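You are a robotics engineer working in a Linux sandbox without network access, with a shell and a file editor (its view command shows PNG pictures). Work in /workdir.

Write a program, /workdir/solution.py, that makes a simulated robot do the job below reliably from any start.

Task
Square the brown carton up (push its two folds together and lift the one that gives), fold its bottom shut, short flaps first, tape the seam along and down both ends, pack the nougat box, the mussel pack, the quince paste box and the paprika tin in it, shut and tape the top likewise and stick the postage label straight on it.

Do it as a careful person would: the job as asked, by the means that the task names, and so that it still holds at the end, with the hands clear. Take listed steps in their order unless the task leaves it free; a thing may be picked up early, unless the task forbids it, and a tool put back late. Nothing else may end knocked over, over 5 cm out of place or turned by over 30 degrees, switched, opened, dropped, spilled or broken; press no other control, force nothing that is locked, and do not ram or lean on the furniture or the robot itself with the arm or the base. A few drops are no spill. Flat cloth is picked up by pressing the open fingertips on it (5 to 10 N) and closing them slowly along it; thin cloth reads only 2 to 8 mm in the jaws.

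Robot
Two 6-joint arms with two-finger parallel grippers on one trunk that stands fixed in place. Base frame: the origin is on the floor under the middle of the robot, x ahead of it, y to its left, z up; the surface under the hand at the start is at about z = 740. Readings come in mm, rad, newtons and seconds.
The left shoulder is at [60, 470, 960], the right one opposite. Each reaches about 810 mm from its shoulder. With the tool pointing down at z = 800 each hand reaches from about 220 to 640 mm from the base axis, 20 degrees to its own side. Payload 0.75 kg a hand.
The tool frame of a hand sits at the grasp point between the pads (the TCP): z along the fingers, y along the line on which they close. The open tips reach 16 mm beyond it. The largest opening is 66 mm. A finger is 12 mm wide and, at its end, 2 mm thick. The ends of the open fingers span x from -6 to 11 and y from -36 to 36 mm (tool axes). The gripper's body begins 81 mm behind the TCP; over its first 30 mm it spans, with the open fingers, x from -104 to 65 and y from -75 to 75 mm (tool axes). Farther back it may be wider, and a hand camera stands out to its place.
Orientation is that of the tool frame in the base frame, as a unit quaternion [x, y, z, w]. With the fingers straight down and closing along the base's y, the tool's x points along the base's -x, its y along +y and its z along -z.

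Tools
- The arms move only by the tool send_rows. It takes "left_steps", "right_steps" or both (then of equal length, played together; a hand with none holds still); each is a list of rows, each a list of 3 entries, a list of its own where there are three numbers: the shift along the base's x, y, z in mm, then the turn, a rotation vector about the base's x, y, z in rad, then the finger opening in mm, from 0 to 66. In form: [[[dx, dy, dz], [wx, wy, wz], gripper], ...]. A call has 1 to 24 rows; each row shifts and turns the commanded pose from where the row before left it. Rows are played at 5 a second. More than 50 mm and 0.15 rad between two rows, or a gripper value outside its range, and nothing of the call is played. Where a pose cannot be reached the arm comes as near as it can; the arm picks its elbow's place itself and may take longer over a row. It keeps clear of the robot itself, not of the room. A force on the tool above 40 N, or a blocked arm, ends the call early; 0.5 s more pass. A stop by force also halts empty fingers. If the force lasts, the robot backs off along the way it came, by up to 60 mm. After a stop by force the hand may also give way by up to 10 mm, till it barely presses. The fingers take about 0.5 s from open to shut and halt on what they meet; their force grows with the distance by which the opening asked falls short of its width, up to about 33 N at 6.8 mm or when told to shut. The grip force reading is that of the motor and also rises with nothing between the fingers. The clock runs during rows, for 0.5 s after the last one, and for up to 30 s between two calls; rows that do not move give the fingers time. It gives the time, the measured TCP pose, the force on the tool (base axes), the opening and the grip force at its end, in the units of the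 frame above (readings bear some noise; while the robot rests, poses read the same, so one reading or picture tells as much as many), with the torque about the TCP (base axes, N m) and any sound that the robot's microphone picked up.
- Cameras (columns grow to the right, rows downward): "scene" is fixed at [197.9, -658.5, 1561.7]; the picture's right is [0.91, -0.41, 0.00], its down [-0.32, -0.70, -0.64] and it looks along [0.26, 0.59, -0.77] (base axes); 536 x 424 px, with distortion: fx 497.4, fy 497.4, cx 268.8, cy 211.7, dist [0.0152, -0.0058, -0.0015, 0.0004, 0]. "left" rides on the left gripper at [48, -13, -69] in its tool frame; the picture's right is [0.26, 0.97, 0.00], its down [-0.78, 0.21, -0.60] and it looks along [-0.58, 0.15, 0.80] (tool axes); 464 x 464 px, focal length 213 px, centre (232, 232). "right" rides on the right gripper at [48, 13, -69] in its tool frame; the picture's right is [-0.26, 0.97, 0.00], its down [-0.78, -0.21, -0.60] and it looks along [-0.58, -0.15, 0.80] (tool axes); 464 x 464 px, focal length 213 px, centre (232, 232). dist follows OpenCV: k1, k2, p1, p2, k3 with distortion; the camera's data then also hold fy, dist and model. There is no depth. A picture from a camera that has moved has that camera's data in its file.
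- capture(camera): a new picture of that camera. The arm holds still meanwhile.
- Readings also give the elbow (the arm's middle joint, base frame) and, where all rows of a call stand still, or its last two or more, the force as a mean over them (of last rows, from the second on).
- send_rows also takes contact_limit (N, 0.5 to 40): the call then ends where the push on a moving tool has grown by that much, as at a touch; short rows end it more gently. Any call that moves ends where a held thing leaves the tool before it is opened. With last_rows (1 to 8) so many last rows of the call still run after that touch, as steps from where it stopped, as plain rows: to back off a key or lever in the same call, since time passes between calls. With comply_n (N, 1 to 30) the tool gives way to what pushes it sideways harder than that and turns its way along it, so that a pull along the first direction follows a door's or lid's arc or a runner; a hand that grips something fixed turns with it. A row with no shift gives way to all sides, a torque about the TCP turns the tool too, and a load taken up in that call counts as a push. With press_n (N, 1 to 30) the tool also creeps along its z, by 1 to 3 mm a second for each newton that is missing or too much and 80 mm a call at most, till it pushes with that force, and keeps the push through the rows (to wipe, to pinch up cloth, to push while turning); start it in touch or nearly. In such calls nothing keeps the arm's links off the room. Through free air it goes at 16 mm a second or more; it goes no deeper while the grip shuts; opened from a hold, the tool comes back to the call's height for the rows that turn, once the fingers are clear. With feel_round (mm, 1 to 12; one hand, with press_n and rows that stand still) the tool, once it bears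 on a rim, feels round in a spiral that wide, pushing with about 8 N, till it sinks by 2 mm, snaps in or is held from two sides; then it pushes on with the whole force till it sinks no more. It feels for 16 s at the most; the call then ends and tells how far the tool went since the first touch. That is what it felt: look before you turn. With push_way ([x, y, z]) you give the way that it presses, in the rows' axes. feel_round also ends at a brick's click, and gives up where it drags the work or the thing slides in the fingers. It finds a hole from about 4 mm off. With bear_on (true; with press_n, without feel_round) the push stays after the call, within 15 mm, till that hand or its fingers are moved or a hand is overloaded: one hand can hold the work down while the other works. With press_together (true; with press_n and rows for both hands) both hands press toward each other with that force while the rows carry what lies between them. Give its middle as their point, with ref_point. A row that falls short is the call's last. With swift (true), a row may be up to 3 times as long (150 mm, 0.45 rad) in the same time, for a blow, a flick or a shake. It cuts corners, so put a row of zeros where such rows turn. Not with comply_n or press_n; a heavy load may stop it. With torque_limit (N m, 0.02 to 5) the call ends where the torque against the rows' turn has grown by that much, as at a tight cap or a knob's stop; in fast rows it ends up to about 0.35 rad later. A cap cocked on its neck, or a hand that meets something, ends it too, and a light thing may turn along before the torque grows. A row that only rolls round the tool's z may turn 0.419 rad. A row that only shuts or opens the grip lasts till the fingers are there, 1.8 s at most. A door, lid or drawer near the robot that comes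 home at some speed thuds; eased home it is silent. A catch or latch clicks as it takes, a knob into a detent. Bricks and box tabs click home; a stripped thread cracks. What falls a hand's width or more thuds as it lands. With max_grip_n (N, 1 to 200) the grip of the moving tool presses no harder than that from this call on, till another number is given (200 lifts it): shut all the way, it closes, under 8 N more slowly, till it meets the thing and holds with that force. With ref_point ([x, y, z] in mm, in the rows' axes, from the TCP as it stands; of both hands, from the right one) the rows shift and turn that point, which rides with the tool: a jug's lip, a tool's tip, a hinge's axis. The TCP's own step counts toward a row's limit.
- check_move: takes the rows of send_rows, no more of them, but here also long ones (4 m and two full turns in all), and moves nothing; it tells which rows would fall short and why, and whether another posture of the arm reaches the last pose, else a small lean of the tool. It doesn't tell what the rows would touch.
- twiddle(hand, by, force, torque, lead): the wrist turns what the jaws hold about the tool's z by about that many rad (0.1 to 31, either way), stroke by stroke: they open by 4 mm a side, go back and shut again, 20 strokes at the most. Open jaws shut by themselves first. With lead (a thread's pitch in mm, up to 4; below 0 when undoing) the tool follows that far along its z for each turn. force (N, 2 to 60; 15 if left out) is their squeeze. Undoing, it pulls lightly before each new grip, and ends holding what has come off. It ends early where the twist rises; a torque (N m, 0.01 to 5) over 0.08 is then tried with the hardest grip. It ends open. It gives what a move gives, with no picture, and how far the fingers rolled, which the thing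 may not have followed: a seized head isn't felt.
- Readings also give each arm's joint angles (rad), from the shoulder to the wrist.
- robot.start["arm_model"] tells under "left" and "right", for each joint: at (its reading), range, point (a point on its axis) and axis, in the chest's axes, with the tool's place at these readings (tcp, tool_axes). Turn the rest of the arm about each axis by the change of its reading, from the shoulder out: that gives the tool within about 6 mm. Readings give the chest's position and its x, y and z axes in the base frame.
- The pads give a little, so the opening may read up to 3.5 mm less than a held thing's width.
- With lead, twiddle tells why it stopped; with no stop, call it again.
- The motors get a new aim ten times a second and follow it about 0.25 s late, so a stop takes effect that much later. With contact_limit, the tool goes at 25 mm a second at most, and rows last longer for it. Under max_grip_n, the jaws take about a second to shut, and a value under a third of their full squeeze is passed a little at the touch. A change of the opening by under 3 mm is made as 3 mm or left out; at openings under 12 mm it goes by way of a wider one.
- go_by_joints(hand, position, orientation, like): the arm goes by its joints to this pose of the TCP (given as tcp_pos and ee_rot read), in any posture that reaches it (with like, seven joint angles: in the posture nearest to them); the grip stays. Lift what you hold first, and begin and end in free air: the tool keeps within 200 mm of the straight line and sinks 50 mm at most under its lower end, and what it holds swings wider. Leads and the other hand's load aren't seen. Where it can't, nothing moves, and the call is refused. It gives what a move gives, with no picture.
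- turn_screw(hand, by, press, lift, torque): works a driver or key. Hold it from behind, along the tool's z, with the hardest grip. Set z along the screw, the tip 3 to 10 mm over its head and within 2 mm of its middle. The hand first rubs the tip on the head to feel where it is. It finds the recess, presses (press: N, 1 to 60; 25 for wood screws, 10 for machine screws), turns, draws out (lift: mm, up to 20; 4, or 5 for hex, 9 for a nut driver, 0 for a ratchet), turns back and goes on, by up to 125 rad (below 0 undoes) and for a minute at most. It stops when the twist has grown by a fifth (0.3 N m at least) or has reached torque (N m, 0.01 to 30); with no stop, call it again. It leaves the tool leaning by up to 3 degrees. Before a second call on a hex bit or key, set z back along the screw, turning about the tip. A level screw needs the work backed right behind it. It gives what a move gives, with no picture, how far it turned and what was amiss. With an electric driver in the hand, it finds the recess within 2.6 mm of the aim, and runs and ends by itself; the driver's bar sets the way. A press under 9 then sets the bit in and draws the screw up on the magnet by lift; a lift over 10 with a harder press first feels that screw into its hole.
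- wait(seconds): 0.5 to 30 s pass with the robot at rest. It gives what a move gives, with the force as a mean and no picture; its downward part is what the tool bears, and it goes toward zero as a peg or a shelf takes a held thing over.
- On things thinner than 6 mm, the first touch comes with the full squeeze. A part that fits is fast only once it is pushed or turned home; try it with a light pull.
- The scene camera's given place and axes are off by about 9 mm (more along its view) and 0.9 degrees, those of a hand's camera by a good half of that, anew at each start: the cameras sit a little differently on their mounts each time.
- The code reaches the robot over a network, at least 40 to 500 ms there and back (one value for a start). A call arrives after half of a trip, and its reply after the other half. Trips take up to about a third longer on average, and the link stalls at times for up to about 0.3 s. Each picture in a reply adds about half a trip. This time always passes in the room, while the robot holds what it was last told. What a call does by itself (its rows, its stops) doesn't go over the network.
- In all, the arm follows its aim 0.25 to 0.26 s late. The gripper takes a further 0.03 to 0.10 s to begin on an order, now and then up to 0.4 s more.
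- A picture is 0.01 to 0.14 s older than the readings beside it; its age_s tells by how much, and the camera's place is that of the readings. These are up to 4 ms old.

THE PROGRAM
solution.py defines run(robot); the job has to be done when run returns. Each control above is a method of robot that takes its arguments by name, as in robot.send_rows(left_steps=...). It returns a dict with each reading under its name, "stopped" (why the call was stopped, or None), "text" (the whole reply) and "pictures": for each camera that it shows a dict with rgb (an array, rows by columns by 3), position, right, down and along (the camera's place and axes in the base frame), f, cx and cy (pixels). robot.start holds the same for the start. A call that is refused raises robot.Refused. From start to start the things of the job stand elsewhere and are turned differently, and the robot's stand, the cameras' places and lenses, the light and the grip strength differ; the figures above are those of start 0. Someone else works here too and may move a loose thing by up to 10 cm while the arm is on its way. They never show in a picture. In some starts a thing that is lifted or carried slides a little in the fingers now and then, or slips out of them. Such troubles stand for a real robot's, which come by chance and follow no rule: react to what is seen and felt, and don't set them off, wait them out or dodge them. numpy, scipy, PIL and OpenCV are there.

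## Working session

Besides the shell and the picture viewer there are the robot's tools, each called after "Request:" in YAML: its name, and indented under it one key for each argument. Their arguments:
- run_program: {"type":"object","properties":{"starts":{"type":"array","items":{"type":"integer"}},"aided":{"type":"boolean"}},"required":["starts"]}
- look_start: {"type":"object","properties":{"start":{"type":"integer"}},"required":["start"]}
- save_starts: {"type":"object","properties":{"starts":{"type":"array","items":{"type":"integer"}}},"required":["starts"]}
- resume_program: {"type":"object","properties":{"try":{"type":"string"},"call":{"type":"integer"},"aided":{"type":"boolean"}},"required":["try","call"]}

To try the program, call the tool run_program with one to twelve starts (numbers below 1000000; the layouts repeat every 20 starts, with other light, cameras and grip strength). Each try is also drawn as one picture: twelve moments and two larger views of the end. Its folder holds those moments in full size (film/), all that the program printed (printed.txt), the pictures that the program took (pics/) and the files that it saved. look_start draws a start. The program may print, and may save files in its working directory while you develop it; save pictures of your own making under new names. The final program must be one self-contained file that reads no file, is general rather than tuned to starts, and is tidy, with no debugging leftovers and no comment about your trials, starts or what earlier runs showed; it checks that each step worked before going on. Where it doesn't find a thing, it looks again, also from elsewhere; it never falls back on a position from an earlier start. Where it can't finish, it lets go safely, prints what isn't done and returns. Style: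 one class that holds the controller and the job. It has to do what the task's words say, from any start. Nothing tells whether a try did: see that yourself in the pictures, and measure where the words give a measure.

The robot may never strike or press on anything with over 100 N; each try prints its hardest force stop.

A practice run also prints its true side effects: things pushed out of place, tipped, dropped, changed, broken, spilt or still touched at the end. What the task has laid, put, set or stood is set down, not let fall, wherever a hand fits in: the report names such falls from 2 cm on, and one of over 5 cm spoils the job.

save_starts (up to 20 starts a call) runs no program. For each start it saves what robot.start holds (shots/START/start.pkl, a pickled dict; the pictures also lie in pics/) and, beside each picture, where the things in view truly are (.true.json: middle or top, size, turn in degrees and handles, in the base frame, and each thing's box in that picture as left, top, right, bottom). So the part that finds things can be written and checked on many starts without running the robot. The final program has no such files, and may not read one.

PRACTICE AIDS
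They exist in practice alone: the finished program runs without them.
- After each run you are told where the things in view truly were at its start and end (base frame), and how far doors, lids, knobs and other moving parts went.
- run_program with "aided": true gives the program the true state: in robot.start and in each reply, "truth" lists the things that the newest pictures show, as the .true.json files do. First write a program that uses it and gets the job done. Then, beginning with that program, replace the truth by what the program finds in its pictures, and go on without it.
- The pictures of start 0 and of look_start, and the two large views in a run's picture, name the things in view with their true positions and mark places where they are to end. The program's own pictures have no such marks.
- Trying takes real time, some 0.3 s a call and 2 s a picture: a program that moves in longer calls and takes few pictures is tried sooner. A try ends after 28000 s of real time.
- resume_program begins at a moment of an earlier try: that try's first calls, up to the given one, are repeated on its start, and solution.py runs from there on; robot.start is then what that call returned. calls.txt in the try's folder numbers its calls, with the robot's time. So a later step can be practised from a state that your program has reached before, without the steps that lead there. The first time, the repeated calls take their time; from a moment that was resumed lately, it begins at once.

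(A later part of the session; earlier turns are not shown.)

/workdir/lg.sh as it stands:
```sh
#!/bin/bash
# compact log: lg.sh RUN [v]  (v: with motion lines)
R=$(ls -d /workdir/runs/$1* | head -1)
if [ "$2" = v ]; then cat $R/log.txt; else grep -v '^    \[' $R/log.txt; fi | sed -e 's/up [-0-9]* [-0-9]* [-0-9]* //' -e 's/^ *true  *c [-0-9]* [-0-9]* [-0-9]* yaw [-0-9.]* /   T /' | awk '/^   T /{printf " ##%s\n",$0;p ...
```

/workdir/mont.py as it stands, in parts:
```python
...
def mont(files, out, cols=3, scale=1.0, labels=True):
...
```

```bash
cd /workdir; ls runs/101_start123 | grep -v 'pkl' ; ls runs/101_start123/pics | grep png | tail -32 | tr '\n' ' '; grep -n 'tape cover' -B8 runs/101_start123/log.txt | cut -c1-160 | tail -12; cat mont.py
```

```text
calls.txt
film
film.png
log.txt
pics
printed.txt
solution.py
648_right.png 649_scene.png 653_left.png 654_right.png 655_scene.png 668_left.png 670_right.png 671_scene.png 677_left.png 678_right.png 679_scene.png 687_right.png 688_scene.png 691_right.png 735_left.png 737_right.png 738_scene.png 740_right.png 743_right.png 746_left.png 763_left.png 765_right.png 766_scene.png 768_left.png 770_right.png 771_scene.png 823_left.png 825_right.png 826_scene.png 828_left.png 830_right.png 831_scene.png 146-         true    c 415 -179 860 yaw -30.5 up -0 -100 -0 th 87 fl 90 91 90 91 | 1 -0 1 -1  err -2 2 0 -0.3
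147:   tape cover [1. 1. 1. 1.]
--
405-    [684] lay_tape:2053 l 394 -70 850 e -1 2 -3 F -8 9 6 gap 0.0 
406-    [685] lay_tape:2054 l 409 -45 911 e 2 1 -2 F 10 -12 -5 gap 0.0 
407-    [689] put_back:1522 r 450 -553 781 e -3 -1 -6 F -9 2 2 gap 21.8 
408-    [692] put_back:1524 r 457 -550 767 e 3 2 3 F -8 1 8 gap 22.0 
409-    [693] let_go:1510 r 458 -549 768 e 5 3 4 F -6 1 6 gap 59.8 
410-    [694] put_back:1527 r 444 -550 864 e 1 2 -3 F 9 -1 -7 gap 59.8 
411-   [699] fit 0.40 c 425 -148 789 yaw 157.4 up -0 100 0 th 90 fl 90 90 90 90 | 90 90 90 90 (lrs, 0 s)
412-         true    c 425 -148 789 yaw 157.2 up 0 100 0 th 89 fl 90 90 90 90 | 90 90 90 90  err 1 -0 1 0.3
413:   tape cover [1. 1. 1. 1.]
import sys, cv2, numpy as np
def mont(files, out, cols=3, scale=1.0, labels=True):
    ims=[]
    for f in files:
        im=cv2.imread(f) if isinstance(f,str) else f
        im=cv2.resize(im,None,fx=scale,fy=scale,interpolation=cv2.INTER_CUBIC if scale>1 else cv2.INTER_AREA)
        if labels and isinstance(f,str):
            cv2.putText(im,'/'.join(f.split('/')[-3:]).replace('/pics',''),(3,14),0,0.45,(0,255,255),1)
        ims.append(im)
    h=max(i.shape[0] for i in ims); w=max(i.shape[1] for i in ims)
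    rows=(len(ims)+cols-1)//cols
    M=np.zeros((rows*h,cols*w,3),np.uint8)
    for k,i in enumerate(ims):
        M[k//cols*h:k//cols*h+i.shape[0],k%cols*w:k%cols*w+i.shape[1]]=i
    cv2.imwrite(out,M)
if __name__=='__main__':
    mont(sys.argv[4:],sys.argv[1],int(sys.argv[2]),float(sys.argv[3]))
```

```bash
cd /workdir; P=runs/101_start123/pics; python3 mont.py v/a.png 3 1.2 $P/687_right.png $P/691_right.png $P/743_right.png $P/740_right.png $P/828_left.png $P/830_right.png; ls $P | grep -n '69[0-9]\|7[0-4][0-9]' | grep png | tr '\n' ' '
```

```text
308:691_right.png 310:735_left.png 312:737_right.png 314:738_scene.png 316:740_right.png 318:743_right.png 320:746_left.png 
```

View /workdir/v/a.png

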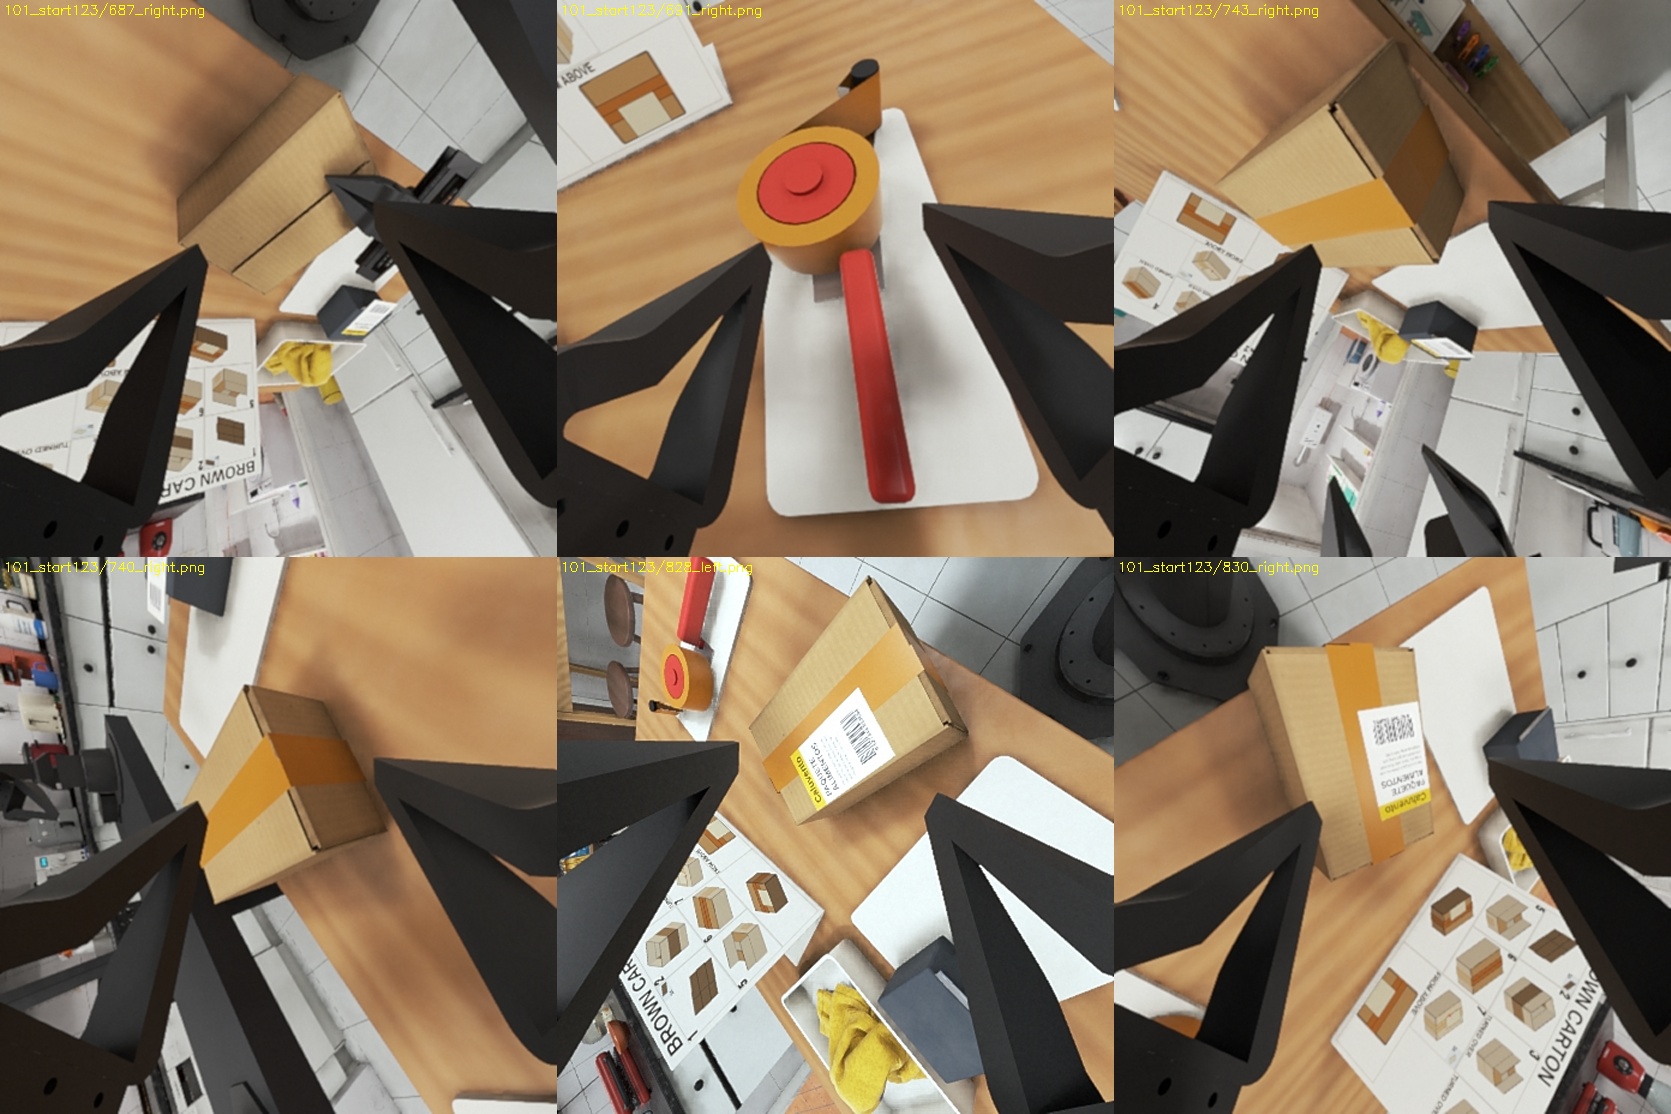

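```bash
cd /workdir; python3 - <<'E'
import cv2,glob,numpy as np
from mont import mont
ims=[]
for s in (123,126,127):
    L=[l for l in open(f'runs/101_start{s}/calls.txt')]
    fs=sorted(glob.glob(f'runs/101_start{s}/pics/*.png'),key=lambda f:int(f.split('/')[-1].split('_')[0]))
    cams=[f.split('_')[-1][0] for f in fs]
    idx=[i for i in range(len(fs)-2) if cams[i]=='s' and cams[i+1]=='r' and cams[i+2]=='r']
    for i in (idx[0],idx[-1]):
        for f in fs[i+1:i+3]:
            im=cv2.imread(f)[70:250,140:320]; im=cv2.resize(im,None,fx=2.3,fy=2.3,interpolation=cv2.INTER_CUBIC); im=np.clip((im/255.)**0.75*255,0,255).astype('u1'); cv2.putText(im,f[9:].replace('/pics',''),(3,14),0,0.45,(0,255,255),1); ims.append(im)
mont(ims,'v/a.png',4)
E
```

```text
(no output)
```

View /workdir/v/a.png

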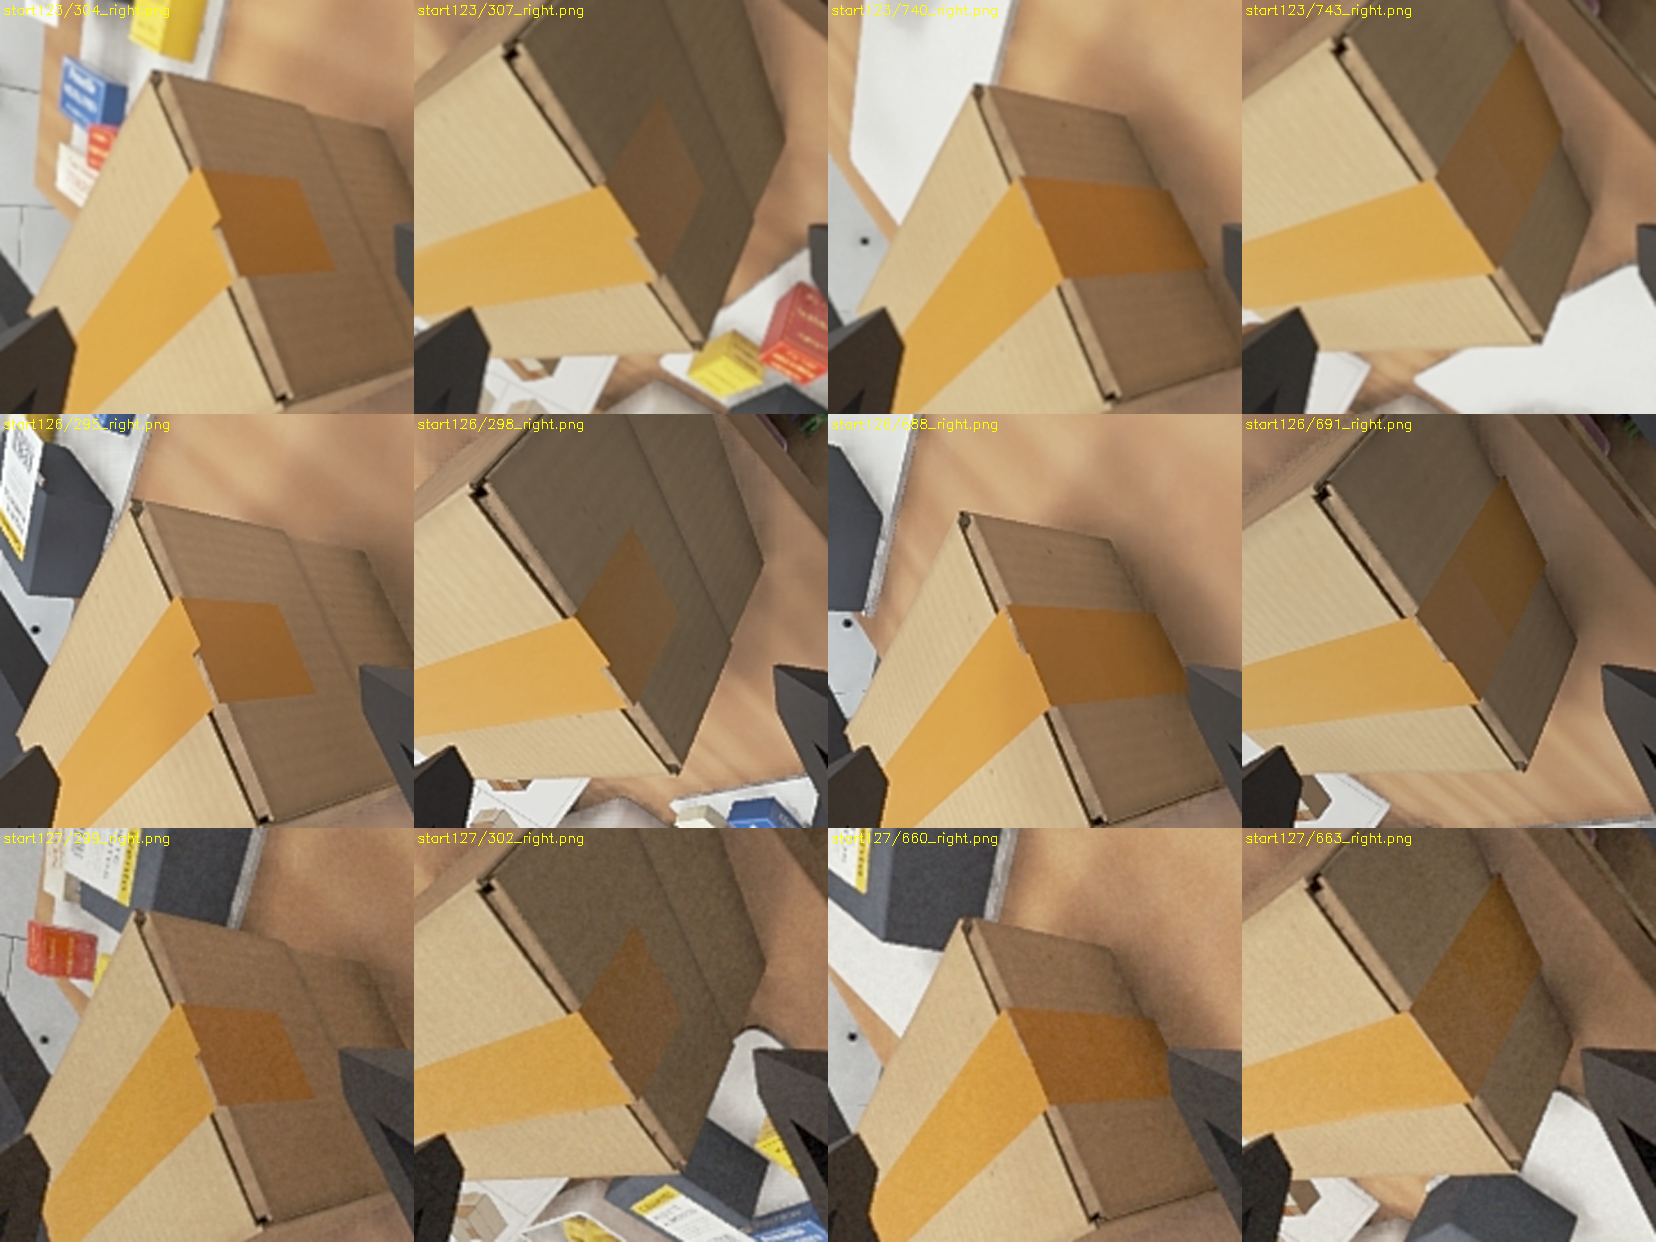

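```bash
cd /workdir; grep -H 'FAILED.*left the tool' runs/09[2-9]*/log.txt runs/10*/log.txt | cut -c6-260 | sed -e 's/log.txt: *FAILED//' ; python3 - <<'E'
import glob,re
for f in sorted(glob.glob('runs/09[5-9]*/log.txt')+glob.glob('runs/10[01]*/log.txt')):
    out=[];cur=None
    for l in open(f):
        if 'lay_tape' in l and l.startswith('    ['):
            if cur is None: cur=[]
            if '] lay_tape' in l and l.split()[2]=='r':
                cur.append('r'*l.count('rip')+'s'*l.count('snap') or '.')
        elif 'tape cover' in l or 'FAILED seal' in l:
            if cur: out.append(' '.join(cur)+' '+(l.split('cover')[1].strip() if 'cover' in l else 'F'))
            cur=None
    for o in out: print(f[5:17],o)
E
```

```text
092_start2/ pack_next  : stopped in row 5 (right hand): the held thing left the tool; the commanded pose is now the measured one @ follow:919 < pass_through:1136 < travel:1151 < move_good:2210
093_start2/ pack_next  : stopped in row 5 (right hand): the held thing left the tool; the commanded pose is now the measured one @ follow:926 < pass_through:1143 < travel:1158 < move_good:2246
096_start100/ pack_next  : stopped in row 4 (left hand): the held thing left the tool; the commanded pose is now the measured one @ follow:926 < glide:945 < trace:949 < grasp:1470
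096_start101/ pack_next  : stopped in row 4 (right hand): the held thing left the tool; the commanded pose is now the measured one @ follow:926 < glide:945 < trace:949 < grasp:1470
101_start111/ stand_up  : stopped in row 4 (right hand): the held thing left the tool; the commanded pose is now the measured one @ follow:941 < glide:960 < trace:964 < stand_up:1834
101_start125/ stand_up  : stopped in row 10 (right hand): the held thing left the tool; the commanded pose is now the measured one @ follow:941 < glide:960 < trace:964 < stand_up:1834
101_start125/ stand_up  : stopped in row 11 (right hand): the held thing left the tool; the commanded pose is now the measured one @ follow:941 < glide:960 < trace:964 < stand_up:1834
096_start100 . . rr . . r r rrrr r . r r s [1. 1. 1. 1.]
096_start100 . r rrs . . r r rrr r . r . s [1.  1.  1.  0.5]
096_start100 . r rrs . . r rr rrr r . r . . [1.  1.  1.  0.5]
096_start100 . r rs . . r rr rrr r . r rrs s [1. 1. 1. 1.]
096_start101 . . rr . . r r rrr r . r r s [1. 1. 1. 1.]
096_start101 . r rs . . r r rrr r . r rrs s [1. 1. 1. 1.]
096_start104 . . rr . . r r rrr . r r r s [1. 1. 1. 1.]
096_start108 . . r . . r rr rrrr . . r r s [1. 1. 1. 1.]
100_start102 . . rr . . r rr rrr r . r r s [1. 1. 1. 1.]
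100_start103 . . r . . r rr rrr . r r r s [1. 1. 1. 1.]
100_start107 . . rr . . r r rrr . . r r s [1.   1.   0.97 1.  ]
100_start109 . . rr . . r r rrr r . r r s [1. 1. 1. 1.]
100_start111 . . r . . r rr rrr . . rs r s [1.   1.   0.83 0.67]
100_start111 . . r . . r r rrr . . rs r s [1.   1.   0.83 0.67]
101_start111 . . . . . . . . . . . r . r s [0.5  0.   0.56 0.56]
101_start111 . . r . . r r rrr . . r r r s [1. 1. 1. 1.]
101_start122 . . r . . r r rrrr r . r r r s [1.   1.   0.97 1.  ]
101_start123 . . rr . . r r rrrr . . r r r s [1. 1. 1. 1.]
101_start123 . r rrs . . r r rrr r . r r rrs s [1. 1. 1. 1.]
101_start125 . . r . . r r rrrr r . r r r s [1. 1. 1. 1.]
101_start126 . . r r . r r rrrr . r r . r s [1. 1. 1. 1.]
101_start126 . r rs . . r r rrr r . r r rrs s [1. 1. 1. 1.]
101_start127 . . r . . r r rrr . r r r r s [1. 1. 1. 1.]
101_start127 . r rs . . r r rrr . r r r rrs s [1. 1. 1. 1.]
101_start129 . . r . . r r rrr r . r r r s [1. 1. 1. 1.]
101_start129 . r rrs . . r r rrr r . r r rrs s [1. 1. 1. 1.]
101_start130 . . rr . . r r rrr r . r r r s [1.   1.   0.97 1.  ]
```

```bash
cd /workdir; cat ed.py; cat build.py; W=200 ./lg.sh 101_start111 v | sed -n 118,160p
```

```text
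def sub(f,a,b,n=1):
    f=f if '.' in f else __import__('glob').glob('/workdir/src/%s*'%f)[0]
    s=open(f).read(); assert a in s,(f,a); assert n==0 or s.count(a)==1,('ambiguous',f,a); open(f,'w').write(s.replace(a,b))
def between_(f,a,b,new):
    f=f if '.' in f else __import__('glob').glob('/workdir/src/%s*'%f)[0]
    s=open(f).read(); i=s.index(a); j=s.index(b,i+1) if b else len(s); open(f,'w').write(s[:i]+new+s[j:])
import glob,sys
def source(): return '\n'.join(open(f).read().rstrip('\n')+'\n' for f in sorted(glob.glob('/workdir/src/*.py')))
if __name__=='__main__':
    open(sys.argv[1] if len(sys.argv)>1 else '/workdir/core.py','w').write(source())
    [269] lay_tape:2043 l 340 -210 923 e -3 0 -1 F -9 15 6 gap 0.0 
    [270] lay_tape:2044 l 365 -142 923 e -0 1 -1 F 2 -3 3 gap 0.0 
    [271] lay_tape:2045 l 366 -141 922 e 0 2 -1 F 2 -5 24 gap 0.0 
    [272] lay_tape:2046 r 175 -133 1040 e -1 -1 -9 F 4 -9 -1 gap 23.1 
    [273] lay_tape:2047 r 151 -124 1034 e -1 -1 -7 F 4 -9 -4 gap 22.8 
    [274] lay_tape:2048 r 133 -119 1024 e -3 -2 -9 F -1 1 1 gap 21.8 
    [275] lay_tape:2049 r 149 -123 1025 e -6 1 -7 F -11 11 -2 gap 22.4 rip
    [276] lay_tape:2050 r 153 -125 1016 e -7 1 -7 F -10 11 -2 gap 22.7 
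    [277] lay_tape:2051 r 169 -131 1039 e -2 -1 -11 F 1 2 -11 gap 22.8 rip
  [278] ! heard snap
    [278] lay_tape:2052 r 158 -130 1148 e -2 -0 -11 F 1 1 -11 gap 22.8 snap
    [279] lay_tape:2053 l 367 -141 924 e 2 2 1 F 1 1 6 gap 0.0 
    [280] lay_tape:2054 l 376 -115 983 e 1 1 -0 F 9 -14 -3 gap 0.0 
    [283] put_back:1522 r 440 -489 781 e -3 -1 -5 F -9 1 3 gap 22.4 
    [286] put_back:1524 r 449 -487 772 e 6 1 8 F -13 -2 19 gap 21.8 
    [287] let_go:1510 r 446 -486 765 e 3 2 1 F -6 -2 4 gap 59.8 
    [288] put_back:1527 r 433 -486 863 e 1 2 -3 F 8 -0 -8 gap 59.8 
   [294] fit 0.33 c 403 -222 860 yaw -18.8 th 90 fl 90 90 90 90 | 0 0 0 0 (lrs, 0 s) ##   T th 91 fl 52 91 53 91 | 1 1 0 -1  err 0 -0 0 -0.3
   tape cover [0.5  0.   0.56 0.56]
  FAILED seal  : the tape does not reach down both ends @ seal:2084
   [305] fit 0.43 c 404 -222 860 yaw -18.3 th 90 fl 51 90 51 90 | 0 0 0 0 (lrs, 2 s) ##   T th 91 fl 52 91 53 91 | 1 1 0 -1  err 1 -1 0 0.1
CK seal  call 306 t 608
   [312] fit 0.40 c 403 -222 860 yaw -18.0 th 90 fl 51 90 51 90 | 0 0 0 0 (lrs, 1 s) ##   T th 91 fl 52 91 53 91 | 1 1 0 -1  err 0 -1 0 0.5
    [313] fold_and_hold:1979 l 415 -161 957 e -1 0 -5 F -13 17 -1 gap 0.0 | r 383 -281 965 e -1 0 -1 F 3 -1 6 gap 0.0 
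    [314] fold_and_hold:1980 l 407 -188 922 e -1 -0 3 F -2 3 10 gap 0.0 | r 395 -253 928 e 2 1 6 F 4 -0 14 gap 0.0 
    [315] fold_and_hold:1981 r 395 -253 928 e 1 2 6 F 6 -0 25 gap 0.0 
    [316] fold_and_hold:1982 l 349 -209 922 e 1 1 -2 F 4 -7 8 gap 0.0 
    [317] fold_and_hold:1983 l 345 -210 921 e -3 0 -2 F 7 -11 24 gap 0.0 | r 394 -253 927 e 1 2 5 F -2 -1 10 gap 0.0 
    [318] fold_and_hold:1985 r 380 -294 1010 e -1 -1 -2 F 0 2 -7 gap 0.0 
   [321] fit 0.38 c 403 -222 860 yaw -18.6 th 90 fl 87 90 87 90 | 0 0 0 0 (rs, 1 s) ##   T th 90 fl 92 107 88 111 | 1 1 0 -1  err -1 2 0 -0.5
   [324] spot gun moved 21.3 e 0.62 c 0.58 509 -481 775 -12 err 0 -0 0 -1.3 tilt 0
   [328] spot gun moved 0.7 e 0.63 c 0.60 508 -480 775 -12 err -0 0 0 -1.3 tilt 0
    [329] approach:1474 r 451 -487 807 e 0 0 0 F -8 1 3 gap 59.9 
    [330] grasp:1494 r 454 -489 766 e -0 -1 -0 F -6 -1 7 gap 59.9 
    [331] grasp:1498 r 454 -488 766 e 0 -1 -1 F -6 -2 6 gap 21.8 
    [332] grasp:1505 r 450 -488 779 e -4 -0 -7 F 6 1 -16 gap 21.8 
    [333] grasp:1506 r 451 -487 879 e -3 0 -7 F 10 -1 -11 gap 21.8 
    [336] lay_tape:2031 r 567 -268 1037 e -1 -0 -10 F 20 3 -2 gap 21.8 
    [340] lay_tape:2033 r 530 -260 1057 e 4 -7 0 F 20 2 -2 gap 22.8 
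    [341] lay_tape:2034 r 520 -253 1120 e 0 -1 -1 F 14 2 0 gap 22.7 rip
    [342] lay_tape:2036 r 508 -248 1125 e -0 -0 -4 F 16 4 3 gap 21.8 
    [343] lay_tape:2039 r 492 -242 1124 e 0 -0 -6 F 16 5 1 gap 21.8 
    [344] lay_tape:2040 r 481 -240 1119 e -3 -1 4 F 10 2 9 gap 21.8 rip
```

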